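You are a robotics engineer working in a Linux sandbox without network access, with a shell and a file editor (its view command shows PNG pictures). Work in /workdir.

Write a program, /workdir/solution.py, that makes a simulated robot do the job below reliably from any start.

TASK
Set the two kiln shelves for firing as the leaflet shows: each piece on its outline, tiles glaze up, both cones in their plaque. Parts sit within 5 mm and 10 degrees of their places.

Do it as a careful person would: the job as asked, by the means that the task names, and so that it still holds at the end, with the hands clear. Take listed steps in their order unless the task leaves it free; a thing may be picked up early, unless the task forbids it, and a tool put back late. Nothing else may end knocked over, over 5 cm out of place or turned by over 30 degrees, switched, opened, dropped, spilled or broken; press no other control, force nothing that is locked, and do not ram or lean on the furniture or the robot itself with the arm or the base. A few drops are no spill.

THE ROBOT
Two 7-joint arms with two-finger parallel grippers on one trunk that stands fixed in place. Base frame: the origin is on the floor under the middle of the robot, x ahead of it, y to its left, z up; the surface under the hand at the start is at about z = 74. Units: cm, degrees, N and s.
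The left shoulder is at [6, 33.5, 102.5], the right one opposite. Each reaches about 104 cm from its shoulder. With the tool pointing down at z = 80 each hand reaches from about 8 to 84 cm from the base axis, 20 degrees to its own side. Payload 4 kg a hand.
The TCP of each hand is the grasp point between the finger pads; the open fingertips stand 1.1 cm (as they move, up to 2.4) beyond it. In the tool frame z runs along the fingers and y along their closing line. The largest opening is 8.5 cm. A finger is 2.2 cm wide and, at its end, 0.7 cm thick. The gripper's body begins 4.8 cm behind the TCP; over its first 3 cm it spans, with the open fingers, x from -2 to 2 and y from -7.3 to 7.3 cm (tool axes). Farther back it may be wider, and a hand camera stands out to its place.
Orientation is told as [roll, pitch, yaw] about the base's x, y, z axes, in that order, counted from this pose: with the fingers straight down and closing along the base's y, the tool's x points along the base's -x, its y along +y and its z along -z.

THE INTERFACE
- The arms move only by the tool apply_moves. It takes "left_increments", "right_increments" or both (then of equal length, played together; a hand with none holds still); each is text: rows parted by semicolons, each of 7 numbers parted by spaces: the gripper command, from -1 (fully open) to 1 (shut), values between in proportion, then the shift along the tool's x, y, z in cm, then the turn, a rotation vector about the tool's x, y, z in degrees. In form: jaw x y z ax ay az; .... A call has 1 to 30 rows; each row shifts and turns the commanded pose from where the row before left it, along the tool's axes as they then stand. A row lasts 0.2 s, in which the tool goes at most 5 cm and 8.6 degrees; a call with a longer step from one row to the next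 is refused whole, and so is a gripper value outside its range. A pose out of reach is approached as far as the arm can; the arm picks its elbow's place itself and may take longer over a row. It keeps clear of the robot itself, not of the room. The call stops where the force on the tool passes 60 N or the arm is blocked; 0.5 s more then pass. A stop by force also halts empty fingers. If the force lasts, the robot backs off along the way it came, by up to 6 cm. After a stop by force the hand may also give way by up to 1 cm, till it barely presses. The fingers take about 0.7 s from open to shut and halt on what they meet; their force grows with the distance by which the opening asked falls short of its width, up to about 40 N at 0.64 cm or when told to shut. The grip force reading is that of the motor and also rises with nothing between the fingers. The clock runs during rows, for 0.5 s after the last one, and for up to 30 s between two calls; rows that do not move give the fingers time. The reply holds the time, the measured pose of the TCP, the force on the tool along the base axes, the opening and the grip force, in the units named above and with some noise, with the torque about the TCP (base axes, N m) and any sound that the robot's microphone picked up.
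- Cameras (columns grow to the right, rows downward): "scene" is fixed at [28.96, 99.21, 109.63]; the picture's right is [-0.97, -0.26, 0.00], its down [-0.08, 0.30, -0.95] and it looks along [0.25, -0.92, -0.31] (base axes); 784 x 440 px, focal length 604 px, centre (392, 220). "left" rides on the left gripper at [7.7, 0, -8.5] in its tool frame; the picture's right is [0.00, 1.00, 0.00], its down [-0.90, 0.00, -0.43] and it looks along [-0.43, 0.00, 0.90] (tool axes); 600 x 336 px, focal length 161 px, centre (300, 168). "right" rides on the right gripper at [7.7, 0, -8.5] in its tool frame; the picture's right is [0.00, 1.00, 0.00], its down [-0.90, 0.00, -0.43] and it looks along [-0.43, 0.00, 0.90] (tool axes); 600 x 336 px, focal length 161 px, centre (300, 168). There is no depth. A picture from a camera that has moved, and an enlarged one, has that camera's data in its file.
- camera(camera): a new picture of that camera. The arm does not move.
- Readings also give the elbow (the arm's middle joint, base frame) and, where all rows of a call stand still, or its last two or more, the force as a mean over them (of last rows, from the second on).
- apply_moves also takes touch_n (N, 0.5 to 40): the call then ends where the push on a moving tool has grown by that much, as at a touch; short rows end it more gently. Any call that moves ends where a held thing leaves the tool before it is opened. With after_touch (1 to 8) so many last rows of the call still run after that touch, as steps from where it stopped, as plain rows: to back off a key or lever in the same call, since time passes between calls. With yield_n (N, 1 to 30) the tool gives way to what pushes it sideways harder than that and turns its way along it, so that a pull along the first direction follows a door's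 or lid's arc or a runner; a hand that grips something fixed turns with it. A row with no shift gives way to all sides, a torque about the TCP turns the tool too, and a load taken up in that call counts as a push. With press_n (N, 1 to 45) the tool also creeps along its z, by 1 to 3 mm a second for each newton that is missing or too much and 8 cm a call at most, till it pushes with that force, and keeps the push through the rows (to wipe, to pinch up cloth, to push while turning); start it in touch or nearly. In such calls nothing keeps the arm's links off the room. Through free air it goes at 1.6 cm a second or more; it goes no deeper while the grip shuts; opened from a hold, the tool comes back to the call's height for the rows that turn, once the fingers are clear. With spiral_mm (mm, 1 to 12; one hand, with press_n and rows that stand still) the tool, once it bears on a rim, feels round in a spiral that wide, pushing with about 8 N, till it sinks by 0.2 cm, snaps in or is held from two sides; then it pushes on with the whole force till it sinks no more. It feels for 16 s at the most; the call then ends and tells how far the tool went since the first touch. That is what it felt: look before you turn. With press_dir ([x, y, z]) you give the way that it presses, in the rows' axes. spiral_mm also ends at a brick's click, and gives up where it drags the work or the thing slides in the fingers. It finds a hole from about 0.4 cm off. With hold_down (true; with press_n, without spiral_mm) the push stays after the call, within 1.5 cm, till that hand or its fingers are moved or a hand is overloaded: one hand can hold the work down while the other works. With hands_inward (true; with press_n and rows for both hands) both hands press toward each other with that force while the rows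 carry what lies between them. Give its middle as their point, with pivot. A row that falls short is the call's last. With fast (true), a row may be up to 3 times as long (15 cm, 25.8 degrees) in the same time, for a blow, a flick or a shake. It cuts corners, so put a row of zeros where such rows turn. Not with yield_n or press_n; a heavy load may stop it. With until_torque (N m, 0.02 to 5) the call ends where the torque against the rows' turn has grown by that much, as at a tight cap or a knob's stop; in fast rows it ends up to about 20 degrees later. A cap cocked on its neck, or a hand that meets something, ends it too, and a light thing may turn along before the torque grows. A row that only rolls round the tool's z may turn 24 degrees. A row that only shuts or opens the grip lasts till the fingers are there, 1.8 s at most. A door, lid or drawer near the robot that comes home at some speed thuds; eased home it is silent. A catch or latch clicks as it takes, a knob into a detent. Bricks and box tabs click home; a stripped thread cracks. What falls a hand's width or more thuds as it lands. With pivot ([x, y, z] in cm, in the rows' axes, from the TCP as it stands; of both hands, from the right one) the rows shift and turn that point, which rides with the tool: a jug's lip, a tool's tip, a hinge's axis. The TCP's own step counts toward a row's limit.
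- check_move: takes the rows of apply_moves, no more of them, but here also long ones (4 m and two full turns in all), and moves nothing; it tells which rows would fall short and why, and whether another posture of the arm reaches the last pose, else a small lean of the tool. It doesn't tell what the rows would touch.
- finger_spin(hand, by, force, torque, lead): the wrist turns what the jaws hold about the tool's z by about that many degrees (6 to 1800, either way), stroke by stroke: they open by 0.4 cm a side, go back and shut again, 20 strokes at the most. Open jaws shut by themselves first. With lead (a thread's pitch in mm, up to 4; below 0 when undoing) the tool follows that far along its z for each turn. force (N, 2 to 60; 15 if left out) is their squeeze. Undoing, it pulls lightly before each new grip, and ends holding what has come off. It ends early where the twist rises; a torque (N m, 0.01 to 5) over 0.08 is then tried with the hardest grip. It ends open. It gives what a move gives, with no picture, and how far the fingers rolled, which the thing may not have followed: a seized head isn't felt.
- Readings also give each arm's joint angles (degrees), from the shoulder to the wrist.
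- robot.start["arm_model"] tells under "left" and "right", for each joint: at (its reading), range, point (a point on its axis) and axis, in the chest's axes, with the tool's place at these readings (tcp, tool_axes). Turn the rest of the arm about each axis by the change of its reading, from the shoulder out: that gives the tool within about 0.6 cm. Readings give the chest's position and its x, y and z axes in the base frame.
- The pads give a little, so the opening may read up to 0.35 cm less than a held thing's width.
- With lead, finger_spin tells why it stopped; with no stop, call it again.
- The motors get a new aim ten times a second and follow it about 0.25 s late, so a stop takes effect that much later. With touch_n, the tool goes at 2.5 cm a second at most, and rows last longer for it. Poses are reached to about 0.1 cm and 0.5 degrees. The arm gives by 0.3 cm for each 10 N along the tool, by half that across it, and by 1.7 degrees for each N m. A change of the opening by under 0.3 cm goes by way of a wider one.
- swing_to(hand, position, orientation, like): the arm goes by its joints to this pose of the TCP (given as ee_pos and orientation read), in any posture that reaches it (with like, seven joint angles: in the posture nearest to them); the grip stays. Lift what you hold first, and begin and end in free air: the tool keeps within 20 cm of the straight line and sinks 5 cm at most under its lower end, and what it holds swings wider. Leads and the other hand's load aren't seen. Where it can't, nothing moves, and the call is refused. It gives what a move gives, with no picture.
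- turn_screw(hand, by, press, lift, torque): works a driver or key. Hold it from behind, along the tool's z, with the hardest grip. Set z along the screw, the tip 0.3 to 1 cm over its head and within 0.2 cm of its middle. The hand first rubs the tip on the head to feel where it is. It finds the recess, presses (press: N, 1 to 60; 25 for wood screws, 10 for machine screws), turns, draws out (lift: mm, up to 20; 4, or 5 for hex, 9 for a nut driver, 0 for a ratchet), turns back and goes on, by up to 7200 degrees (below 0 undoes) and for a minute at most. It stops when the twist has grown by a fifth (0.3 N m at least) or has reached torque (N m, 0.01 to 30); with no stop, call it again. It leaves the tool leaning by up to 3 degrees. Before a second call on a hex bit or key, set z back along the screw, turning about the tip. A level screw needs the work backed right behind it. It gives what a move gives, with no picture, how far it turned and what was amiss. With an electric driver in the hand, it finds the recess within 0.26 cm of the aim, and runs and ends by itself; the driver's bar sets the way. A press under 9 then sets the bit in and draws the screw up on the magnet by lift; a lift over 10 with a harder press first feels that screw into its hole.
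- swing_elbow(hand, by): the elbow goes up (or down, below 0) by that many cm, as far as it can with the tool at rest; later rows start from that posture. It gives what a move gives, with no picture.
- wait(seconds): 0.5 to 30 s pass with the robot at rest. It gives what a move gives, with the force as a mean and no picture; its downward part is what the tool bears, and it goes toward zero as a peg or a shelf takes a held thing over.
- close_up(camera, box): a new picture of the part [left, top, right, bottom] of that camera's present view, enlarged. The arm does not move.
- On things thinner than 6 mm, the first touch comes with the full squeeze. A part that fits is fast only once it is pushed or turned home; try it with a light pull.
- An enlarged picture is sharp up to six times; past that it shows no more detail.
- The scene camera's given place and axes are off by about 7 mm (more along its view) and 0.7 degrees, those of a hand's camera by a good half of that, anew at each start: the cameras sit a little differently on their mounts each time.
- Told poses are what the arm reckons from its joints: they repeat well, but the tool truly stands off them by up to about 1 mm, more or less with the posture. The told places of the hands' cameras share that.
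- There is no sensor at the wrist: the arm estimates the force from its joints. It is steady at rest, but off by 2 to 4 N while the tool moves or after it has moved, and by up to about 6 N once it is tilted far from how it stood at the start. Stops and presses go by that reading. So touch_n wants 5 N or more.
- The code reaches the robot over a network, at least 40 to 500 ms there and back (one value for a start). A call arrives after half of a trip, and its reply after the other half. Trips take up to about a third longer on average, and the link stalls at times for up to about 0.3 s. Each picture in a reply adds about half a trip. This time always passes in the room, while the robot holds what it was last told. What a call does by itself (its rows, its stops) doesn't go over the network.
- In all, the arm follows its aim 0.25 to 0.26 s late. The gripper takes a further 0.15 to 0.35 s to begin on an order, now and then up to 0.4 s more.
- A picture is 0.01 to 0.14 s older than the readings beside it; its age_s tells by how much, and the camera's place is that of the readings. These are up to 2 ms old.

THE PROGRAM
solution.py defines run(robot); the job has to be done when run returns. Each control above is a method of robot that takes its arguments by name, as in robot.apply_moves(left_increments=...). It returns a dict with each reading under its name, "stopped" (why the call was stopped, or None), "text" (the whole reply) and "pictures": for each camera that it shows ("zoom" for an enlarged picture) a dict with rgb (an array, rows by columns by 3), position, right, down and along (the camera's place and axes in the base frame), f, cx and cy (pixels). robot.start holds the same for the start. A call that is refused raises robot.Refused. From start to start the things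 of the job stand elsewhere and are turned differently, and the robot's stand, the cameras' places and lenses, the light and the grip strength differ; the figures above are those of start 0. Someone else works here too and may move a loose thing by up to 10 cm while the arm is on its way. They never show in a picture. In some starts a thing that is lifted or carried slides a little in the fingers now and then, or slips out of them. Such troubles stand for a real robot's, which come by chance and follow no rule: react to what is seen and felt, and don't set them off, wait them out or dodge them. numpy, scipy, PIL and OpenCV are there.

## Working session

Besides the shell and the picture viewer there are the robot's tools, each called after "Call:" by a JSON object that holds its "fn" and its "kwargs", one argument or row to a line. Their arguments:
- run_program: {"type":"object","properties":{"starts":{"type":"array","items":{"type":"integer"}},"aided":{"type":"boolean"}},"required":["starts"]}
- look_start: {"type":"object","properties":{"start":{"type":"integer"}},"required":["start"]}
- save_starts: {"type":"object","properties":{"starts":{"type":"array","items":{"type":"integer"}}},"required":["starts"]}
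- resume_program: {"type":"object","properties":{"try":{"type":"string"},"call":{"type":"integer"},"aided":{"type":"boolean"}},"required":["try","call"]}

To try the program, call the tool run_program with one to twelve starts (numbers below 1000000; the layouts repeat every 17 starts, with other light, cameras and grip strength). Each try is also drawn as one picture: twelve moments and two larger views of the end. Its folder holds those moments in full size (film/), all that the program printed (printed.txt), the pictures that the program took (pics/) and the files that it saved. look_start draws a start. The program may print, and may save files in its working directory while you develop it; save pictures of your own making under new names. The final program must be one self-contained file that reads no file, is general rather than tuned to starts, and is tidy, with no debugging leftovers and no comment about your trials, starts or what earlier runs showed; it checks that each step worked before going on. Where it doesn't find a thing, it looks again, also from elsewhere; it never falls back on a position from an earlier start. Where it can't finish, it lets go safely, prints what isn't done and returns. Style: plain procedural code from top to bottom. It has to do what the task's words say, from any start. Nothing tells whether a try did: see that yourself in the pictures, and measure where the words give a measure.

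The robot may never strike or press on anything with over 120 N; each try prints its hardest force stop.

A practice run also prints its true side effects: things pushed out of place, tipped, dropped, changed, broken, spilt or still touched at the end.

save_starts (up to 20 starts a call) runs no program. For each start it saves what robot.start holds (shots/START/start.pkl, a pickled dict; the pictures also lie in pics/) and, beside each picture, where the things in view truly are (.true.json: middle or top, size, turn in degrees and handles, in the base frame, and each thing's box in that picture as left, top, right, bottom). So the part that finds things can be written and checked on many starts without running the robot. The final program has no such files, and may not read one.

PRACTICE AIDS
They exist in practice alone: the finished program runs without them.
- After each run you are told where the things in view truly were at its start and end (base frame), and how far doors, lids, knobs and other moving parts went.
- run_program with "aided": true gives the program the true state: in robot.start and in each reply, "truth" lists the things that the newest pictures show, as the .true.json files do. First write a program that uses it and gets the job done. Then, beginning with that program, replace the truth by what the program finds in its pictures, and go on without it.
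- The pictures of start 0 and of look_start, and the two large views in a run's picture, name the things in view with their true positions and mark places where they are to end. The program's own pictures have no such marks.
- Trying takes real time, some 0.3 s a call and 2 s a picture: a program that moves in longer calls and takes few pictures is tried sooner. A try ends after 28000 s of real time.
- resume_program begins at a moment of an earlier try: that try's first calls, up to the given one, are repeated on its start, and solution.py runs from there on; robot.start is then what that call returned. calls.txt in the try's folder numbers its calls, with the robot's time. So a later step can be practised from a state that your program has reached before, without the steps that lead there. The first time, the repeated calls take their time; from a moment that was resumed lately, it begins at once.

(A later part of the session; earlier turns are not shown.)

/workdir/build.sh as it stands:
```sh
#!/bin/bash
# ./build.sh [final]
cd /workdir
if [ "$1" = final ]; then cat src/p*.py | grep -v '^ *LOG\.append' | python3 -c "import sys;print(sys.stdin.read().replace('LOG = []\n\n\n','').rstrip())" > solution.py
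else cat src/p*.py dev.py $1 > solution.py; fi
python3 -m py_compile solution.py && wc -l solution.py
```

```bash
cd /workdir && rm -rf src_bak_041 && cp -r src src_bak_041 && ./build.sh final && grep -n "LOG" solution.py; awk 'length>120' solution.py | wc -l; python3 lint.py; sed -n 1,545p solution.py
```

```text
2033 solution.py
0
unused globals []
undefined in through {'pace'}
undefined in go {'pace'}
"""Loads two kiln shelves as the leaflet shows: hexagons, props, upper shelf, plaque, tiles and cones.

The hand cameras find every piece. Each one is looked at before it is picked, again in the fingers over
its outline, and once more after it is let go. Both hands together carry the upper shelf.
"""
from contextlib import suppress
from functools import lru_cache
from itertools import product

import cv2
import numpy as np
from scipy.optimize import nnls
from scipy.spatial import ConvexHull
from scipy.spatial.transform import Rotation

# ---------------------------------------------------------------- poses (4 x 4 matrices; cm and degrees)

UP = np.array([0.0, 0.0, 1.0])
inv = np.linalg.inv
norm = np.linalg.norm


def pose(x=0.0, y=0.0, z=0.0, yaw=0.0, pitch=0.0, roll=0.0):
    T = np.eye(4)
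    T[:3, :3] = Rotation.from_euler("xyz", [roll, pitch, yaw], degrees=True).as_matrix()
    T[:3, 3] = x, y, z
    return T


def twist(v):
    """The pose of a shift and a rotation vector."""
    T = np.eye(4)
    T[:3, :3] = Rotation.from_rotvec(v[3:], degrees=True).as_matrix()
    T[:3, 3] = v[:3]
    return T


def untwist(T):
    return np.r_[T[:3, 3], Rotation.from_matrix(T[:3, :3]).as_rotvec(degrees=True)]


def apart(A, B):
    """The distance and the angle between two poses."""
    return norm(untwist(inv(A) @ B).reshape(2, 3), axis=1)


def moved(T, shift):
    T = T.copy()
    T[:3, 3] += shift
    return T


def carry(T, points):
    return np.asarray(points) @ T[:3, :3].T + T[:3, 3]


def bearing(way):
    return np.degrees(np.arctan2(way[1], way[0]))


def heading(angle):
    return np.array([np.cos(np.radians(angle)), np.sin(np.radians(angle)), 0.0])


def tilt_of(T):
    return np.degrees(np.arccos(np.clip(T[2, 2], -1, 1)))


def wrap(angle, period=360.0):
    return (angle + period / 2) % period - period / 2


def tool_pose(x, y, z, facing, pitch=0.0, roll=0.0):
    """Fingers down, the camera on the side `facing`; pitch swings the fingertips toward that side."""
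    return pose(x, y, z, facing, -pitch, roll + 180)


def tool_numbers(T):
    roll, pitch, facing = Rotation.from_matrix(T[:3, :3]).as_euler("xyz", degrees=True)
    return np.r_[T[:3, 3], facing, -pitch, wrap(roll - 180)]


# ---------------------------------------------------------------- convex solids

def rect(length, width, z, x=0.0, y=0.0):
    return np.array([[x + a * length / 2, y + b * width / 2, z] for a, b in ((1, 1), (-1, 1), (-1, -1), (1, -1))])


def polygon(sides, radius, z, x=0.0, y=0.0):
    a = np.arange(sides) * 2 * np.pi / sides
    return np.c_[x + radius * np.cos(a), y + radius * np.sin(a), np.full(sides, z)]


def ring(corners):
    return list(zip(corners, np.roll(corners, -1, axis=0)))


def prism(foot, top):
    return ring(foot) + ring(top) + list(zip(foot, top))


def solid(*corners):
    corners = np.vstack(corners)
    return {"corners": corners, "planes": np.unique(ConvexHull(corners).equations.round(6), axis=0)}


def placed(T, solids):
    back = inv(T)
    return [{"corners": carry(T, s["corners"]), "planes": s["planes"] @ back} for s in solids]


def levels(solids):
    """The lowest and the highest z of the solids."""
    z = np.concatenate([s["corners"][:, 2] for s in solids])
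    return z.min(), z.max()


def beyond_faces(solids, targets):
    """For each pair, how far the target lies outside the solid's face that parts them best."""
    planes = np.vstack([s["planes"] for s in solids])
    heights = planes[:, :3] @ np.vstack([s["corners"] for s in targets]).T + planes[:, 3:]
    least = np.minimum.reduceat(heights, np.cumsum([0] + [len(s["corners"]) for s in targets[:-1]]), axis=1)
    return np.maximum.reduceat(least, np.cumsum([0] + [len(s["planes"]) for s in solids[:-1]]), axis=0)


def distances(solids, targets):
    """The gap between each pair of solids: exact where it is small, else a lower bound."""
    gaps = np.maximum(beyond_faces(solids, targets), beyond_faces(targets, solids).T)
    for i, k in zip(*np.nonzero(gaps < 1.5)):
        links = (solids[i]["corners"][:, None] - targets[k]["corners"]).reshape(-1, 3)
        mix = nnls(np.vstack([links.T, np.ones(len(links))]), np.r_[0, 0, 0, 1.0], maxiter=1000)[0]
        gaps[i, k] = norm(mix @ links) / mix.sum()
    return gaps


# ---------------------------------------------------------------- the kit (origins at the middle of the foot)

def dots(segments, spacing):
    """Points along the segments, with the segments' directions."""
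    points, ways = [], []
    for a, b in segments:
        n = max(1, round(norm(b - a) / spacing) - 1)
        points += [a + (b - a) * (k + 1) / (n + 1) for k in range(n)]
        ways += [(b - a) / norm(b - a)] * n
    return np.array(points).reshape(-1, 3), np.array(ways).reshape(-1, 3)


def shape(solids, edges=(), lines=(), bevels=(), rims=(), feet=(), spacing=0.3, **facts):
    """A form: its solids, and what to look for in pictures.

    Lines are drawn ones, bevels show only in outline, rims are brighter on their inner side and feet darker."""
    groups = edges, lines, bevels, rims, feet
    points, ways = dots([segment for group in groups for segment in group], spacing)
    sort = np.repeat(["edge", "line", "bevel", "rim", "foot"], [len(dots(group, spacing)[0]) for group in groups])
    return {"solids": solids, "opaque": solids, "painted": [s["corners"] for s in solids],
            "glazed": False, "flat": False, "points": points, "ways": ways, "sort": sort, **facts}


def shelf_shape(length, width, height, outlines):
    top = rect(length, width, height)
    lines = [line for outline in outlines for line in ring(outline + height * UP)]
    return shape([solid(top, rect(length, width, 0))], rims=ring(top), lines=lines, spacing=0.7,
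                 size=(length, width, height), turns=2)


def tile_shape(foot, top, **facts):
    """A bare wall up to the rim, then glaze, with a bevel from the brow to the top."""
    rim, brow = foot + 0.72 * UP, foot + 0.88 * UP
    return shape([solid(foot, brow, top)], bevels=ring(brow) + ring(top), rims=ring(rim), feet=ring(foot),
                 painted=[np.vstack([rim, top])], glazed=True, flat=True, bites=[BITE], **facts)


HEXAGON_SPOTS = [(0, 3.342), (0, -3.342), *product((5.786, -5.786), [0]), *product((5.786, -5.786), (6.684, -6.684))]
PROP_SPOTS = list(product((11.77, -11.77), (5.586, -5.586)))
LINER_SPOTS = [(8.278, 4.19), (-8.278, -4.19)]
OBLONG_SPOTS = [(8.278, -3.591), (-8.278, 3.591)]
POCKET_SPOTS = [(2.8, 0), (-2.8, 0)]
BITE = 0.12
STAND_HEIGHT = 3.5
STAND_BARS = [(2.7, 9.3, STAND_HEIGHT, 7), (2.7, 9.3, STAND_HEIGHT, -7), (12, 3.1, 1.8, 0)]
PROP = rect(2.69, 2.69, 0), rect(2.69, 2.69, 5.05)
PLAQUE = rect(11.2, 3.4, 0), rect(11.2, 3.4, 1.2)
POCKETS = [edge for s in POCKET_SPOTS for edge in ring(rect(3.34, 2.74, 1.2, *s)) + ring(rect(2.94, 2.34, 1, *s))]
CARD = np.array([[15.2, 21.05, 26.5], [0, 21.05, 0.3], [0, -21.05, 0.3], [15.2, -21.05, 26.5]])
CONE_BASE = rect(2.77, 2.17, 0), rect(2.77, 2.17, 1.92)
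CONE_SPIRE = polygon(3, 0.77, 1.92, 0.11), polygon(3, 0.26, 6.18, 0.6)

# turns: how many ways round it fits. holds: the camera's side and the width between the fingers.
# bites: the fingertips' height over its foot. slack: how far from its middle it may be held.
FORMS = {
    "bottom shelf": shelf_shape(30, 22, 2.2, [polygon(6, 3.077, 0, *s) for s in HEXAGON_SPOTS]
                                + [rect(3.04, 3.04, 0, *s) for s in PROP_SPOTS]),
    "upper shelf": shelf_shape(28, 15, 1.5, [rect(3.64, 11.42, 0)] + [rect(10.42, 2.14, 0, *s) for s in LINER_SPOTS]
                               + [rect(10.42, 5.335, 0, *s) for s in OBLONG_SPOTS]),
    "hexagon": tile_shape(polygon(6, 2.91, 0), polygon(6, 2.81, 1.03),
                          turns=6, holds=[(a, 5.08) for a in range(0, 360, 60)], slack=[0]),
    "liner": tile_shape(rect(10.12, 1.86, 0), rect(9.94, 1.68, 1.03),
                        turns=2, holds=[(0, 1.9), (180, 1.9)], slack=[0, 2, -2, 3.8, -3.8]),
    "oblong": tile_shape(rect(10.12, 5.04, 0), rect(9.94, 4.86, 1.03),
                         turns=2, holds=[(0, 5.08), (180, 5.08)], slack=[0, 2, -2]),
    "prop": shape([solid(*PROP)], prism(*PROP) + ring(polygon(12, 0.66, 5.05)),
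                  turns=4, holds=[(a, 2.8) for a in range(0, 360, 90)], bites=[2.0, 3.0], slack=[0]),
    "plaque": shape([solid(*PLAQUE)], prism(*PLAQUE) + POCKETS, opaque=[solid(PLAQUE[0], PLAQUE[0] + UP)],
                    flat=True, turns=2, holds=[(0, 3.4), (180, 3.4)], bites=[BITE], slack=[0, 2, -2]),
    "cone": shape([solid(*CONE_BASE), solid(*CONE_SPIRE)], prism(*CONE_BASE) + prism(*CONE_SPIRE)[3:], spacing=0.2,
                  turns=1, holds=[(0, 2.2), (180, 2.2), (90, 2.8), (270, 2.8)], bites=[1.05], slack=[0]),
    "stand": shape([solid(rect(a, b, 0, x), rect(a, b, top, x)) for a, b, top, x in STAND_BARS]),
    "leaflet": shape([solid(rect(20.4, 42.1, 0, 10.2), CARD)], rims=ring(CARD)[:3], spacing=1.5),
    "wall": shape([solid(rect(4, 300, 0, 22.2), rect(4, 300, 80, 22.2))]),
}

# What each kind of piece goes on, and where on it.
SEATS = {
    "hexagon": ("bottom shelf", [pose(*s, 2.2) for s in HEXAGON_SPOTS]),
    "prop": ("bottom shelf", [pose(*s, 2.2) for s in PROP_SPOTS]),
    "upper shelf": ("bottom shelf", [pose(z=7.28)]),
    "plaque": ("upper shelf", [pose(z=1.5, yaw=90)]),
    "liner": ("upper shelf", [pose(*s, 1.5) for s in LINER_SPOTS]),
    "oblong": ("upper shelf", [pose(*s, 1.5) for s in OBLONG_SPOTS]),
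    "cone": ("plaque", [pose(*s, 0.52) for s in POCKET_SPOTS]),
}
PIECES = ("prop", "plaque", "cone", "oblong", "liner", "hexagon")
POSTURES = {"upright": pose(), "upside down": pose(roll=180), "left up": pose(roll=90), "right up": pose(roll=-90),
            "back up": pose(pitch=90), "front up": pose(pitch=-90)}


def corners_of(kind):
    return FORMS[kind]["solids"][0]["corners"]


def radius_of(kind):
    return norm(corners_of(kind)[:, :2], axis=1).max()


def middle_of(kind, T):
    return carry(T, (corners_of(kind).min(axis=0) + corners_of(kind).max(axis=0)) / 2)


def resting(kind, posture):
    """The pose of a piece that lies over the origin in that posture."""
    turn = POSTURES[posture]
    return moved(turn, -np.r_[middle_of(kind, turn)[:2], carry(turn, corners_of(kind))[:, 2].min()])


def posture_of(kind, T):
    """The posture into which a piece so turned would settle."""
    return max(POSTURES, key=lambda name: POSTURES[name][2, :3] @ (T[2, :3] / np.ptp(corners_of(kind), axis=0)))


# ---------------------------------------------------------------- the robot

SIDE = {"left": 1, "right": -1}
UPPER_ARM, FOREARM, WRIST_TO_TCP = 42.1, 31.4, 31.0
EASY_POSTURE = [-36, 27, 0, 84, 0, 69, 36]
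FULL_GAP = 8.5
HAND_BODY = [solid(rect(6, 6, -5.85), polygon(8, 4.8, -11), polygon(8, 4.8, -35), rect(3, 4, -8.5, -5)),
             solid(rect(6, 6, -12.5, 7), rect(3, 5, -7, 8))]


def fingertip(gap):
    """How far the fingertips stand beyond the TCP."""
    return np.sqrt(5.75 ** 2 - (gap / 2 - 0.57) ** 2) - 3.3


@lru_cache(None)
def hand_solids(gap):
    """Both fingers with their links, then the palm and, last, the camera; in the tool's frame."""
    g, tip = gap / 2, fingertip(gap)
    bars = [(1.1, (g, tip), (g + 0.75, tip), (g, tip - 3.8), (g + 0.75, tip - 3.8)),
            (0.9, (g + 0.3, tip - 1.4), (g + 1.4, tip - 1.9), (g + 3.1, tip - 4.9), (g + 3.1, tip - 5.6),
             (g + 0.3, tip - 5)),
            (1.95, (g + 0.15, tip - 4.2), (g + 0.8, tip - 3.8), (g + 1.4, tip - 4.5), (2.2, -8), (0.7, -7.4)),
            (1.4, (g + 2, tip - 5), (g + 3.1, tip - 5), (6.9, -8.5), (6.2, -9.4), (3, -9))]
    finger = [solid([[s * half, y, z] for y, z in corners for s in (1, -1)]) for half, *corners in bars]
    return finger + placed(pose(yaw=180), finger) + HAND_BODY


def hand_at(T, gap):
    return placed(T, hand_solids(round(min(gap, FULL_GAP), 1)))


# ---------------------------------------------------------------- what is known so far

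ARMS = {hand: {"mount": np.eye(4), "load": [], "asked": FULL_GAP, "missed": []} for hand in SIDE}
TABLE = {"z": 74.0}
THINGS = []
CHECKS = {}


def all_of(kind):
    return [thing for thing in THINGS if thing["kind"] == kind]


def the(kind):
    return next(iter(all_of(kind)), None)


def set_pose(thing, T):
    """A thing's bulk reaches down to the table: what is clear of it can be lowered there from above."""
    solids = placed(T, FORMS[thing["kind"]]["solids"])
    bulk = [solid(s["corners"] + 0.1 * UP, s["corners"] * [1, 1, 0]) for s in solids]
    thing.update(T=T, solids=solids, bulk=bulk)


def remember(kind, T, **facts):
    """Lost: not seen where it was. Astray: not flat on its foot. Seat: the place that it was seen to sit on."""
    THINGS.append({"kind": kind, "lost": False, "astray": False, "seat": None,
                   "checked": False, "inspected": False, **facts})
    set_pose(THINGS[-1], T)
    return THINGS[-1]


def foot_of(thing):
    return levels(thing["solids"])[0]


def top_of(thing):
    return levels(thing["solids"])[1]


def others(*things):
    return [other for other in THINGS if not any(other is thing for thing in things)]


def load_on(thing):
    """What is seated on this thing."""
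    return [other for other in THINGS if other["seat"] is not None and SEATS[other["kind"]][0] == thing["kind"]]


def set_pose_with_load(thing, T):
    for other in load_on(thing):
        set_pose_with_load(other, T @ inv(thing["T"]) @ other["T"])
    set_pose(thing, T)


def unseat(piece):
    for thing in (*load_on(piece), piece):
        thing.update(seat=None, checked=False)


def forget(*things):
    THINGS[:] = others(*things)


def seats_of(kinds):
    return [(kind, seat) for kind in kinds for seat in range(len(SEATS[kind][1]))]


def empty_seats(kinds):
    taken = [(thing["kind"], thing["seat"]) for thing in THINGS if not thing["lost"]]
    return [place for place in seats_of(kinds) if place not in taken]


def solids_of(things):
    return [s for thing in things for s in thing["solids"]]


# ---------------------------------------------------------------- moving the arms

def take_readings(reply):
    for hand, arm in ARMS.items():
        arm["at"] = pose(*reply[hand + "_ee_pos"], *reply[hand + "_orientation"][::-1]) @ pose(pitch=180)
        arm["gap"] = reply[hand + "_finger_gap"]
        arm["force"] = np.array(reply[hand + "_contact_force"])
        arm["joints"] = reply[hand + "_joint angles"]
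        arm["elbow"] = np.array(reply[hand + "_elbow"])


def shoulder(hand):
    return np.array([6.0, 33.5 * SIDE[hand], 102.5])


def raised_elbow(hand, T):
    """Where the wrist is for this tool pose, and the elbow at its highest."""
    wrist = T[:3, 3] - WRIST_TO_TCP * T[:3, 2]
    span = norm(wrist - shoulder(hand))
    along = (wrist - shoulder(hand)) / span
    over = UP - along * along[2]
    cosine = min(1, (UPPER_ARM ** 2 + span ** 2 - FOREARM ** 2) / (2 * UPPER_ARM * span))
    return wrist, shoulder(hand) + UPPER_ARM * (cosine * along + np.sqrt(1 - cosine ** 2) * over / norm(over))


def strain(hand, T, leeway=0.0):
    """A cost for how near this pose takes the arm to the ends of its joints; infinite beyond them."""
    wrist, elbow = raised_elbow(hand, T)
    span = norm(wrist - shoulder(hand))
    forearm = (wrist - elbow) / norm(wrist - elbow)
    outward = heading(bearing(wrist - shoulder(hand)))
    inward = outward * forearm[2] - UP * (forearm @ outward)
    bend = np.degrees(np.arctan2(inward @ T[:3, 2], forearm @ T[:3, 2]))
    turn = abs(bearing(forearm @ T[:3, :3]))
    trunk = np.hypot(wrist[0] - 6, max(0, SIDE[hand] * wrist[1] - 5, -SIDE[hand] * wrist[1] - 40))
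    if not (27 - leeway < span < 72 + leeway / 2 and 8 - 10 * leeway < bend < 112 and turn < 155 + 5 * leeway
            and trunk > 17 - 2 * leeway):
        return np.inf
    if any(np.abs(T - missed).max() < 1 and np.abs(T - missed)[:3, :3].max() < 0.1 for missed in ARMS[hand]["missed"]):
        return np.inf
    return max(0, span - 67, 33 - span, 22 - trunk) + max(0, 25 - bend, bend - 100) / 4 + (turn / 90) ** 3


def leg(hand, A, B, pace=1.0):
    """The poses, one for each row, from A to B. The hand turns the way that its last joint allows."""
    a, b = tool_numbers(A), tool_numbers(B)
    for numbers, T in ((a, A), (b, B)):
        outward = bearing(raised_elbow(hand, T)[0] - shoulder(hand))
        if apart(T, ARMS[hand]["aim"]).max() < 1:
            outward -= SIDE[hand] * ARMS[hand]["joints"][6]
        numbers[3] = outward + wrap(numbers[3] - outward)
    if abs(wrap(b[3] - a[3])) < 15:
        b[3] = a[3] + wrap(b[3] - a[3])
    rows = int(np.ceil(max(norm(b[:3] - a[:3]) / 4.8, norm(b[3:] - a[3:]) / 7.5, 0.01) / pace))
    return [tool_pose(*(a + (b - a) * (k + 1) / rows)) for k in range(rows)]


def through(hand, *poses, pace=1.0):
    """The rows from where the hand is through these poses."""
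    stops = [ARMS[hand]["aim"], *poses]
    return [T for A, B in zip(stops, stops[1:]) for T in leg(hand, A, B, pace)]


def increments(paths):
    """Each hand's path, written as rows."""
    texts = {}
    for hand, path in paths.items():
        jaw = np.clip(1 - 2 * ARMS[hand]["asked"] / FULL_GAP, -1, 1)
        steps = [untwist(inv(A) @ B) for A, B in zip([ARMS[hand]["aim"], *path], path)]
        texts[hand + "_increments"] = ";".join(" ".join(f"{v:.4f}" for v in [jaw, *step]) for step in steps)
    return texts


def play(robot, paths, **options):
    """Move each hand along its path. Tells whether all of them got to the end."""
    for first in range(0, max(map(len, paths.values())), 30):
        parts = {hand: path[first:first + 30] for hand, path in paths.items()}
        try:
            reply = robot.apply_moves(**increments(parts), **options)
        except robot.Refused:
            return False
        take_readings(reply)
        cut_short = bool(reply["stopped"]) or "out of reach" in reply["text"]
        for hand, part in parts.items():
            arm = ARMS[hand]
            if hand + " hand out of reach" in reply["text"]:
                arm["missed"].append(paths[hand][-1])
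            share = 1 if cut_short else 0 if len(paths) == 2 else 0.3
            arm["aim"] = part[-1] @ twist(share * untwist(inv(part[-1]) @ arm["at"]))
        if cut_short:
            return False
    return True


def go(robot, hand, *poses, pace=1.0, **options):
    return play(robot, {hand: through(hand, *poses, pace=pace)}, **options)


def set_gap(robot, hand, gap):
    ARMS[hand]["asked"] = gap
    return play(robot, {hand: [ARMS[hand]["aim"]] * 3})


def gaps_to(solids, things):
    """How near the solids come to each of the things."""
    if not things:
        return np.zeros(0)
    gaps = distances(solids, [s for thing in things for s in thing["bulk"]]).min(axis=0)
    return np.minimum.reduceat(gaps, np.cumsum([0] + [len(thing["bulk"]) for thing in things[:-1]]))


def way_cost(hand, stops, gap):
    """A cost for going through these poses, which grows steeply when the way is tight or out of reach."""
    path = [T for A, B in zip(stops, stops[1:]) for T in leg(hand, A, B, 0.5)]
    effort = np.minimum([strain(hand, T, leeway=1) for T in path], 90).max()
    room = 1.5
    for T in path:
        body, load = hand_at(T, gap), placed(T, ARMS[hand]["load"])
        # A tall piece needs more room, since it may slide down to the fingertips.
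        sag = max(0, levels(load[:1])[1] - levels(body)[0] - 1) if load else 0
        room = min([room, *gaps_to(body + placed(pose(z=-sag), load), THINGS)])
        if room < 0.1:
            break
    return effort + np.interp(room, (0, 0.5, 1.5), (200, 30, 0)) + 0.05 * len(path)


def travel(robot, hand, goal, gap=None):
    """Rise no higher than is needed to clear everything, cross over, and come down to the goal."""
    arm = ARMS[hand]
    start = arm["aim"]
    arm["asked"] = arm["asked"] if gap is None else gap
    middle = (start[:3, 3] + goal[:3, 3]) / 2
    easy = shoulder(hand) + 58 * heading(bearing(middle - shoulder(hand)))
    plumb = [tool_pose(*tool_numbers(T)[:4]) for T in (start, goal)]
    detours = [[], [(start, middle)], [(goal, middle)], [(start, easy), (goal, easy)], [(T, middle) for T in plumb]]
    lowest = max(goal[2, 3], min(start[2, 3], TABLE["z"] + 18))
    best, least = None, np.inf
    for slanting, extra, detour in product((False, True), (0, 1.5, 3, 4.5, 6, 8, 11, 15), detours):
        cost = extra + 2 * len(detour) + 12 * slanting
        if cost < least:
            spots = [(start, start[:3, 3]), *detour, (goal, goal[:3, 3])]
            stops = [moved(T, np.r_[spot[:2], lowest + extra] - T[:3, 3]) for T, spot in spots]
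            if slanting or start[2, 3] > stops[0][2, 3]:
                stops[0] = start
            cost += way_cost(hand, stops, max(arm["asked"], arm["gap"]))
            if cost < least:
                best, least = stops, cost
    return go(robot, hand, best[0], *best, goal, goal)


def lift_elbow(robot, hand):
    sag = raised_elbow(hand, ARMS[hand]["at"])[1][2] - ARMS[hand]["elbow"][2]
    if sag > 1.5:
        with suppress(robot.Refused):
            take_readings(robot.swing_elbow(hand=hand, by=float(sag)))


def twisted(hand):
    """Whether the arm has drifted into a posture that leaves its joints little room."""
    joints = np.array(ARMS[hand]["joints"])
    return joints[1] < 0 or np.abs(joints[[0, 2, 4]]).max() > 105


def park(robot, hand):
    """Bring the hand to its place at the side, with the arm in its easy posture."""
    arm, rest = ARMS[hand], tool_pose(45, 62 * SIDE[hand], TABLE["z"] + 24, 0)
    if apart(arm["aim"], rest)[0] > 2:
        lift_elbow(robot, hand)
        travel(robot, hand, rest)
    if (twisted(hand) or apart(arm["aim"], rest)[0] > 2) and arm["at"][2, 3] > TABLE["z"] + 18:
        with suppress(robot.Refused):
            place = rest[:3, 3].tolist()
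            take_readings(robot.swing_to(hand=hand, position=place, orientation=[0, 0, 180], like=EASY_POSTURE))
            arm.update(aim=arm["at"], missed=[])


def take_turn(robot, hand):
    """Get the other hand out of the way, and this arm's elbow up."""
    park(robot, "left" if hand == "right" else "right")
    if twisted(hand):
        park(robot, hand)
    lift_elbow(robot, hand)


# ---------------------------------------------------------------- pictures, and fitting forms to their edges

def make_view(hand, picture):
    arm, told = ARMS[hand], np.eye(4)
```

```bash
cd /workdir && cat src/p4_see.py src/p5_find.py
```

```text
# ---------------------------------------------------------------- pictures, and fitting forms to their edges

def make_view(hand, picture):
    arm, told = ARMS[hand], np.eye(4)
    axes = np.c_[picture["right"], picture["down"], picture["along"]]
    told[:3] = np.c_[Rotation.from_matrix(axes).as_matrix(), picture["position"]]
    arm["at"] = told @ inv(arm.setdefault("camera", inv(arm["at"]) @ told))
    hands = [s for a in ARMS.values() for s in hand_at(a["at"], a["gap"])[:-1 if a is arm else None]]
    return {"hand": hand, "told": told, "hands": hands, "f": picture["f"],
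            "centre": np.array([picture["cx"], picture["cy"]]) - 0.5,
            "image": cv2.GaussianBlur(np.asarray(picture["rgb"], np.float32), (0, 0), 0.9)}


def look(robot, hand):
    return make_view(hand, robot.camera(camera=hand)["pictures"][hand])


def look_closely(robot, hand, solids):
    """An enlarged picture of these solids."""
    whole = {**ARMS[hand]["first view"], "told": ARMS[hand]["at"] @ ARMS[hand]["camera"]}
    size = np.array(whole["image"].shape[1::-1])
    uv = project(whole, np.vstack([s["corners"] for s in solids])).clip(0, size)
    half = size / 2 * np.clip(((np.ptp(uv, axis=0) + 30) / size).max(), 0.3, 1)
    middle = np.clip((uv.min(axis=0) + uv.max(axis=0)) / 2, half, size - half)
    box = [int(round(v)) for v in (*(middle - half), *(middle + half))]
    return make_view(hand, robot.close_up(camera=hand, box=box)["pictures"]["zoom"])


def eye(view):
    return view["told"] @ ARMS[view["hand"]]["mount"]


def project(view, points):
    local = carry(inv(eye(view)), points)
    return view["centre"] + view["f"] * local[..., :2] / np.maximum(local[..., 2:], 0.1)


def cast(view, pixel, z):
    """Where the ray through this pixel meets the level z."""
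    E = eye(view)
    ray = E[:3, :3] @ np.r_[(pixel - view["centre"]) / view["f"], 1]
    return E[:3, 3] + ray * (z - E[2, 3]) / min(ray[2], -0.02)


def sample(image, pixels):
    flat = pixels.reshape(-1, pixels.shape[-2], 2).astype(np.float32)
    values = cv2.remap(image, flat, None, cv2.INTER_LINEAR, borderMode=cv2.BORDER_REPLICATE)
    return values.reshape(pixels.shape[:-1] + image.shape[2:])


def hidden(origin, points, solids, grow):
    """Which points lie behind the solids, grown by that much, as seen from the origin."""
    planes = np.vstack([s["planes"] for s in solids])
    firsts = np.cumsum([0] + [len(s["planes"]) for s in solids[:-1]])
    rate = (points - origin) @ planes[:, :3].T
    t = (grow - planes[:, :3] @ origin - planes[:, 3]) / np.where(np.abs(rate) < 1e-9, 1e-9, rate)
    enter = np.maximum.reduceat(np.where(rate < 0, t, 0), firsts, axis=1)
    leave = np.minimum.reduceat(np.where(rate >= 0, t, 1), firsts, axis=1)
    return (np.maximum(enter, 0) < np.minimum(leave, 1)).any(axis=1)


def in_sight(view, points, screens=()):
    uv = project(view, points)
    inside = np.all((uv > 6) & (uv < np.array(view["image"].shape[1::-1]) - 7), axis=1)
    return inside & ~hidden(eye(view)[:3, 3], points, [*view["hands"], *screens], 0.08)


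def find_edges(view, form, T, reach, screens=()):
    """For each visible edge point, the strongest edge or drawn line within `reach` cm across it."""
    points, origin = carry(T, form["points"]), eye(view)[:3, 3]
    tested = np.where(form["sort"][:, None] == "bevel", 2 * points - origin, points)
    seen = in_sight(view, points, screens) & ~hidden(origin, tested, placed(T, form["opaque"]), -0.01)
    if seen.sum() < 3:
        return None
    points = points[seen]
    uv = project(view, points)
    way = project(view, points + 0.01 * form["ways"][seen] @ T[:3, :3].T) - uv
    normal = way[:, ::-1] * [1, -1] / np.maximum(norm(way, axis=1, keepdims=True), 1e-9)
    scale = carry(inv(eye(view)), points)[:, 2] / view["f"]
    span = np.maximum(reach / scale, 1.5)
    steps = np.arange(-np.ceil(span.max()) - 2, np.ceil(span.max()) + 2.1, 0.5)
    profile = sample(view["image"], uv[:, None] + normal[:, None] * steps[:, None])
    change, sort = profile[:, 4:-2] - profile[:, 2:-4], form["sort"][seen, None]
    edge_on = np.abs(((project(view, points + 0.7 * T[:3, 2]) - uv) * normal).sum(axis=1, keepdims=True)) < 2.5
    right_way = sort != np.where(change.sum(axis=2) > 0, "foot", "rim")
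    step = norm(change, axis=2) * (edge_on | (T[2, 2] < 0.8) | right_way)
    line = (profile[:, 6:] + profile[:, :-6] - 2 * profile[:, 3:-3]).mean(axis=2)
    response = np.where(sort == "line", line, step)
    offsets, inner = steps[4:-4], response[:, 1:-1]
    peaks = (inner >= response[:, :-2]) & (inner > response[:, 2:]) & (np.abs(offsets) <= span[:, None])
    merit = peaks * np.sqrt(np.maximum(inner, 0)) * np.exp(-(offsets / span[:, None]) ** 2)
    best = merit.argmax(axis=1)
    a, b, c = (response[np.arange(len(best)), best + k] for k in range(3))
    offset = offsets[best] + 0.25 * np.clip((a - c) / np.minimum(a - 2 * b + c, -1e-6), -1, 1)
    return {"view": view, "points": form["points"][seen], "pixels": uv + normal * offset[:, None],
            "normal": normal * scale[:, None], "weight": (merit.max(axis=1) > 0) * np.clip((b - 2) / 10, 0, 1)}


def misses(found, T):
    """How far, in cm, the form's edges at this pose lie from those found."""
    return np.concatenate([((project(e["view"], carry(T, e["points"])) - e["pixels"]) * e["normal"]).sum(axis=1)
                           for e in found])


def solve(residuals, weight, x, spread, noise):
    """Robust least squares, each unknown drawn toward zero according to its spread."""
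    free = np.flatnonzero(spread)
    prior = 1 / np.asarray(spread, float)[free] ** 2
    for _ in range(2):
        r = residuals(x)
        J = np.array([(residuals(x + 0.01 * np.eye(len(x))[k]) - r) / 0.01 for k in free]).T
        w = weight / (1 + (r / noise) ** 2) / 0.1 ** 2
        x[free] -= np.linalg.solve(J.T @ (J * w[:, None]) + np.diag(prior), J.T @ (w * r) + prior * x[free])
    return x


LEVEL = (1, 1, 0, 0, 0, 15)


def refine(views, kind, T, screens=(), spread=LEVEL, frame=None, reaches=(0.45, 0.3, 0.2, 0.12, 0.1)):
    """Fit a pose to the edges, as far as `spread` frees each shift and turn along the frame's axes.

    Returns it with the share of the visible edge points that agree."""
    frame = pose(*T[:3, 3]) if frame is None else frame
    start, x = inv(frame) @ T, np.zeros(6)
    for reach in reaches:
        found = [e for e in (find_edges(v, FORMS[kind], frame @ twist(x) @ start, reach, screens) for v in views) if e]
        if sum(len(e["weight"]) for e in found) < 12:
            return T, 0.0
        weight = np.concatenate([e["weight"] for e in found])
        x = solve(lambda y: misses(found, frame @ twist(y) @ start), weight, x, spread, reach / 2)
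    T = frame @ twist(x) @ start
    allowed = np.maximum(0.075, 0.7 * np.concatenate([norm(e["normal"], axis=1) for e in found]))
    return T, np.mean((np.abs(misses(found, T)) < allowed) & (weight > 0.25))


def closeness(view, kind, T):
    """How exactly the form's edges at this pose lie on those of the picture, from 0 to 1."""
    edges = find_edges(view, FORMS[kind], T, 0.1)
    return np.mean((edges["weight"] > 0.25) / (1 + (misses([edges], T) / 0.04) ** 2)) if edges else 0.0


def refine_widely(views, kind, T, spread, screens=()):
    """The best of the fits begun at this pose and round about it."""
    best = T, 0.0
    for x, y in product((0, 1.1, -1.1), repeat=2):
        fit = refine(views, kind, T @ pose(x, y), screens, spread, reaches=(1, 0.7, 0.4, 0.2, 0.1))
        best = max(best, fit, key=lambda fit: fit[1])
        if best[1] > 0.88:
            break
    return best


def refine_finely(views, kind, T, screens=()):
    """A level fit that does not rest on a wrong edge close beside the right one."""
    best = refine(views, kind, T, screens)
    turn = np.degrees(0.2 / radius_of(kind))
    for _ in range(2):
        around = best[0]
        for x, y, yaw in np.vstack([np.eye(3), -np.eye(3)]) * [0.2, 0.2, turn] if 0.3 < best[1] < 0.96 else ():
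            fit = refine(views, kind, around @ pose(x, y, 0, yaw), screens, reaches=(0.12, 0.1, 0.1))
            best = fit if fit[1] > best[1] + 0.01 else best
        if best[0] is around:
            break
    return best


def fit_mount(views, shelf):
    """Fit how the camera really sits on its hand, and the shelf's pose. Tells whether all the views then agree."""
    arm, kind, start, x = ARMS[views[0]["hand"]], shelf["kind"], shelf["T"], np.zeros(10)

    def apply(y):
        arm["mount"] = twist(y[:6])
        return start @ pose(*y[6:])

    poses = [refine_widely([view], kind, apply(x), (1, 1, 1, 1, 1, 3))[0] for view in views]
    for reach, noise in ((0.15, 2), (0.3, 0.15), (0.2, 0.1), (0.12, 0.06), (0.1, 0.05)):
        found = [e for e in (find_edges(view, FORMS[kind], T, reach) for view, T in zip(views, poses)) if e]
        weight = np.concatenate([e["weight"] for e in found])
        x = solve(lambda y: misses(found, apply(y)), weight, x, [0.5] * 3 + [0.6] * 3 + [5, 5, 1, 5], noise)
        poses = [apply(x)] * len(views)
    set_pose(shelf, poses[0])
    fits = [refine([view], kind, shelf["T"]) for view in views]
    LOG.append(("mount", x.round(2), [(apart(T, shelf["T"])[0].round(2), share.round(2)) for T, share in fits]))
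    return all(share > 0.7 and apart(T, shelf["T"])[0] < 0.25 for T, share in fits)


# ---------------------------------------------------------------- finding things

def paint(view, corner_sets, grow=0):
    """The pixels covered by the convex hulls of these sets of corners."""
    mask = np.zeros(view["image"].shape[:2], np.uint8)
    back = inv(eye(view))
    for corners in corner_sets:
        local = carry(back, corners)
        ahead, behind = local[local[:, 2] > 0.5], local[local[:, 2] <= 0.5, None]
        if len(ahead):
            cuts = ahead + (behind - ahead) * (0.5 - ahead[:, 2:]) / (behind - ahead)[..., 2:]
            local = np.vstack([ahead, cuts.reshape(-1, 3)])
            uv = view["centre"] + view["f"] * local[:, :2] / local[:, 2:]
            cv2.fillConvexPoly(mask, cv2.convexHull(np.int32(uv * 8)), 255, cv2.LINE_AA, 3)
    return cv2.dilate(mask, np.ones((2 * grow + 1,) * 2, np.uint8)) > 250


def cover(view, solids, grow=0):
    return paint(view, [s["corners"] for s in solids], grow)


def silhouette(view, kind, T, grow=0):
    return paint(view, [carry(T, corners) for corners in FORMS[kind]["painted"]], grow)


def shelves():
    return all_of("bottom shelf") + all_of("upper shelf")


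def sort_colours(view):
    """Add to the view which pixels have each kind's colour, judged against the table's."""
    spots = np.array(list(product(range(30, 78, 2), range(-50, 51, 2), [TABLE["z"]])))
    spots = spots[in_sight(view, spots, solids_of(THINGS))]
    if len(spots) > 10:
        TABLE[view["hand"]] = np.median(sample(view["image"], project(view, spots)), axis=0)
    ratio = (view["image"] + 4) / (TABLE[view["hand"]] + 4)
    grey = ratio.mean(axis=2)
    red, blue, light = (ratio[..., 0] - ratio[..., 1]) / grey, (ratio[..., 2] - ratio[..., 1]) / grey, np.log(grey)
    hue, strength = np.degrees(np.arctan2(-blue, red)), np.hypot(red, blue)
    lit = ratio.max(axis=2) > 0.4
    warm = lit & (strength > 0.24)
    pale = (light > 0.2) & (strength < 0.35) & (light + 2 * (red - blue) > 0.5)
    pink = (light > np.where(red > 0.11, -0.45, 0.1)) & (strength < 0.3) & (red > 0.05) & (red + blue > -0.01)
    for shelf in shelves():
        top = paint(view, [shelf["solids"][0]["corners"][:4]], 2)
        bare = top & pale & ~cover(view, solids_of(t for t in THINGS if t["kind"] in PIECES))
        if bare.sum() > 50:
            pink &= ~top | (red + blue > np.median((red + blue)[bare]) + 0.045)
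    masks = {"hexagon": pink, "prop": warm & (hue > 58) & (hue < 90), "cone": warm & (hue > 27) & (hue < 52),
             "plaque": warm & (hue > 10) & (hue < 30), "liner": lit & (blue > 0.2) & (red > 0.05),
             "oblong": (light > 0.1) & (red < -0.05) & (blue < -0.05), "pale": pale,
             "table": (strength < np.where(light < -0.6, 0.25, 0.15)) & ~pale & (light > -1.6)}
    view["colours"] = {name: cv2.medianBlur(mask.astype(np.uint8), 3) > 0 for name, mask in masks.items()}
    hands = cover(view, view["hands"], 2) | (cover(view, view["hands"], 14) & (light < -1.3))
    view["blind"] = np.pad(hands[1:-1, 1:-1], 1, constant_values=True)
    return view


def best_rectangle(views, z, length, width):
    """The pose of the pale rectangle that stands out best on the level z."""
    xs, ys = np.arange(20, 98, 0.5), np.arange(-65, 65, 0.5)
    grid = np.stack(np.meshgrid(xs, ys, [z], indexing="ij"), axis=-1)[:, :, 0]
    votes = [sample(np.float32((2 * v["colours"]["pale"] - 1) * ~v["blind"]), project(v, grid)) for v in views]
    plan = np.sum(votes, axis=0) / np.maximum(np.abs(votes).sum(axis=0), 1)
    offsets = np.dstack(np.mgrid[-50:51, -50:51]) * 0.5
    fits = []
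    for angle in range(0, 180, 3):
        u, v = offsets @ heading(angle)[:2], offsets @ heading(angle + 90)[:2]
        out = np.maximum(np.abs(u) - length / 2, np.abs(v) - width / 2)
        inside, around = (out < 0) & (out > -3), (out > 0) & (out < 2)
        score = cv2.filter2D(plan, -1, inside / inside.sum() - around / around.sum(), borderType=cv2.BORDER_CONSTANT)
        i, k = np.unravel_index(score.argmax(), score.shape)
        fits.append((pose(xs[i], ys[k], z, angle), score[i, k]))
    return max(fits, key=lambda fit: fit[1])[0]


def fit_shelf(views, kind, T, screens=()):
    """A shelf's pose near this one and on the same level, if its edges and outlines are there; else None."""
    fits = [refine_widely([v], kind, T, (1, 1, 0.5, 0, 0, 10), screens) for v in views
            if in_sight(v, carry(T, FORMS[kind]["points"])).mean() > 0.6]
    found, share = max(fits, key=lambda fit: fit[1], default=(T, 0))
    return moved(found, (T[2, 3] - found[2, 3]) * UP) if share > 0.45 else None


def find_shelf(views, kind, foot):
    """The pose of a shelf whose underside is at that level, or None."""
    length, width, height = FORMS[kind]["size"]
    return fit_shelf(views, kind, moved(best_rectangle(views, foot + height, length, width), -height * UP))


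def find_leaflet(views):
    """The pose at which the card's edges stand out best against the table, or None."""
    form, spots, fits = FORMS["leaflet"], np.array(list(product(range(66, 96), range(-28, 29), [TABLE["z"]]))), []
    inward = 0.8 * np.cross([-0.87, 0, 0.5], form["ways"])
    lights = [np.where(view["blind"], np.nan, np.log(view["image"].mean(axis=2) + 4)) for view in views]
    for yaw in range(-14, 15, 2):
        sides = [spots[:, None] + carry(pose(yaw=yaw), form["points"] + way * inward) for way in (1, -1)]
        contrast = [np.subtract(*(sample(light, project(view, side)) for side in sides))
                    for view, light in zip(views, lights)]
        score = np.nansum(np.clip(np.hstack(contrast) / 0.4, -1, 1), axis=1) / len(inward)
        fits.append((pose(*spots[score.argmax()], yaw), score.max()))
    T, score = max(fits, key=lambda fit: fit[1])
    LOG.append(("leaflet", score))
    return T if score > 0.9 else None


def floor_at(point, headroom=np.inf):
    """The level of what a piece would lie on here, leaving out a shelf that is farther than that above the point."""
    tops = [top_of(s) for s in shelves()
            if np.all(np.abs(carry(inv(s["T"]), point)[:2]) < np.array(FORMS[s["kind"]]["size"][:2]) / 2)]
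    return max([TABLE["z"], *(top for top in tops if top < point[2] + headroom)])


def floors():
    return [TABLE["z"], *(top_of(shelf) for shelf in shelves())]


def laid_flat(kind, T):
    """The pose in which a piece would come to rest from this one, with no other piece in its way."""
    middle, rest = middle_of(kind, T), resting(kind, posture_of(kind, T))
    return pose(*middle[:2], floor_at(middle, 0), bearing((T @ inv(rest))[:, 0])) @ rest


def patches(mask):
    """The area and the middle of each patch in the mask."""
    solid_part = cv2.morphologyEx(np.uint8(mask), cv2.MORPH_OPEN, np.ones((3, 3), np.uint8))
    _, _, sizes, middles = cv2.connectedComponentsWithStats(solid_part)
    return list(zip(sizes[1:, 4], middles[1:]))


def evidence(view, kind, floor, things):
    """+1 where the picture has this kind's colour, -1 where not, 0 where one of the things may be in the way."""
    tall = [t for t in things if top_of(t) > floor + 0.5]
    alike = [t for t in tall if t["kind"] == kind or t["kind"] not in PIECES or t["astray"]]
    sides = cover(view, solids_of(shelves()), 2) & ~paint(view, [s["solids"][0]["corners"][:4] for s in shelves()])
    unclear = view["blind"] | cover(view, solids_of(alike), 2) | sides
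    return np.where(view["colours"][kind], 1, -1 * ~cover(view, solids_of(tall), 1)).astype(np.float32) * ~unclear


def agreement(view, kind, T, signs):
    """The share of a piece that is in plain view, and how much of that has its colour."""
    corners = project(view, carry(T, np.vstack(FORMS[kind]["painted"])))
    if np.any(corners < 0) or np.any(corners > view["image"].shape[1::-1]):
        return 0, 0
    inside = signs[silhouette(view, kind, T)]
    return np.mean(inside != 0), np.sum(inside > 0) / max(np.sum(inside != 0), 1)


def match(view, kind, T, signs):
    """Slide the silhouette over the evidence. Gives the best pose on the same level, and its score."""
    shadow = silhouette(view, kind, T).astype(np.uint8)
    x, y, w, h = cv2.boundingRect(shadow)
    if not w:
        return T, -np.inf
    pad = max(w, h) // 2
    window = signs[max(y - pad, 0):y + h + pad, max(x - pad, 0):x + w + pad]
    scores = cv2.matchTemplate(window, np.float32(shadow[y:y + h, x:x + w]), cv2.TM_CCORR)
    _, score, _, corner = cv2.minMaxLoc(scores)
    middle = carry(T, np.vstack(FORMS[kind]["painted"]).mean(axis=0))
    shift = np.array(corner) - [min(x, pad), min(y, pad)]
    return moved(T, cast(view, project(view, middle) + shift, middle[2]) - middle), score


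def fit_piece(view, kind, pixel, floor, signs, things):
    """The pose of a piece of this kind that shows at that pixel, or None."""
    form, fits = FORMS[kind], []
    for yaw in range(0, 360 // form["turns"], 12):
        T = pose(yaw=yaw)
        middle = carry(T, np.vstack(form["painted"]).mean(axis=0))
        fits.append(match(view, kind, moved(T, cast(view, pixel, floor + middle[2]) - middle), signs))
    fits.sort(key=lambda fit: -fit[1])
    screens = solids_of(t for t in things if top_of(t) > floor + 0.5)
    fits = [refine([view], kind, match(view, kind, T, signs)[0], screens) for T, _ in fits[:8 if kind == "cone" else 2]]
    T, share = max(fits, key=lambda fit: fit[1] + agreement(view, kind, fit[0], signs)[1])
    plain, coloured = agreement(view, kind, T, signs)
    body = cover(view, placed(T, form["solids"]), 2)
    around = cover(view, placed(T, form["solids"]), 5) & ~body & (signs != 0)
    ground = view["colours"]["table" if floor == TABLE["z"] else "pale"] & (signs < 0)
    LOG.append((kind, T[:3, 3].round(1), np.round([plain, coloured, share, ground[around].mean() if around.any() else -1], 2)))
    if plain > 0.55 and coloured > 0.7 and share > 0.5 and ground[around].sum() > 0.5 * around.sum() \
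            and abs(floor_at(T[:3, 3]) - floor) < 0.1:
        return T


LOG = []


def range_to(view, T):
    return norm(T[:3, 3] - eye(view)[:3, 3])


def doubt_pieces(view):
    """Mark the pieces that are not where they were; measure those that are nearer than before."""
    uncovered = [t for t in THINGS if t["kind"] in PIECES and floor_at(t["T"][:3, 3]) < t["T"][2, 3] + 4]
    for piece in [t for t in uncovered if not t["astray"] and range_to(view, t["T"]) < 50]:
        signs = evidence(view, piece["kind"], foot_of(piece), others(piece))
        plain, coloured = agreement(view, piece["kind"], piece["T"], signs)
        if plain > 0.5:
            piece["lost"] = coloured < 0.5 and (piece["T"][2, 3] > TABLE["z"] + 1 or
                                                refine([view], piece["kind"], piece["T"], screens_for(piece))[1] < 0.85)
        if plain > 0.7 and not piece["lost"] and range_to(view, piece["T"]) < 0.8 * piece["range"]:
            measure(view, piece)


def doubt_shelves(view):
    """Mark a shelf that is in plain view but whose edges are not where they were."""
    for shelf in [s for s in shelves() if range_to(view, s["T"]) < 40]:
        if in_sight(view, carry(shelf["T"], FORMS[shelf["kind"]]["points"]), screens_for(shelf)).mean() > 0.6:
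            shelf["lost"] = fit_shelf([view], shelf["kind"], shelf["T"], screens_for(shelf)) is None
            LOG.append(("shelf lost", shelf["kind"])) if shelf["lost"] else 0


def find_pieces(view):
    """Add the pieces that the picture shows and that are not yet known."""
    for kind, floor in product([kind for kind in PIECES if empty_seats([kind])], floors()):
        known = [t for t in THINGS if not t["lost"]]
        signs = evidence(view, kind, floor, known)
        for area, pixel in patches(signs > 0):
            T = pose(*cast(view, pixel, floor + 1) - UP)
            if area < 30 or range_to(view, T) > 55 or abs(T[1, 3]) > 68 or abs(floor_at(T[:3, 3]) - floor) > 0.1:
                continue
            if 0.3 < area / max(silhouette(view, kind, T).sum(), 1) < 3.5:
                T = fit_piece(view, kind, pixel, floor, signs, known)
                if T is not None:
                    lost = [t for t in all_of(kind) if t["lost"]]
                    forget(*sorted(lost, key=lambda t: apart(t["T"], T)[0])[:1])
                    known.append(remember(kind, T, range=range_to(view, T)))
                    signs = evidence(view, kind, floor, known)


def screens_for(thing):
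    return solids_of(t for t in others(thing) if not t["lost"] and top_of(t) > foot_of(thing) + 0.5)


def measure(view, thing, screens=()):
    """Fit a known thing to its edges in this view. Tells whether they are there."""
    T, share = refine_finely([view], thing["kind"], thing["T"], [*screens, *screens_for(thing)])
    LOG.append(("measure " + thing["kind"], T[:3, 3].round(2), np.round([*apart(T, thing["T"]), share], 2)))
    if share > 0.5:
        set_pose_with_load(thing, T)
        thing["range"] = range_to(view, T)
    return share > 0.5


def study(view):
    """Bring what is known up to date with this picture."""
    sort_colours(view)
    doubt_shelves(view)
    doubt_pieces(view)
    find_pieces(view)
    return view
```

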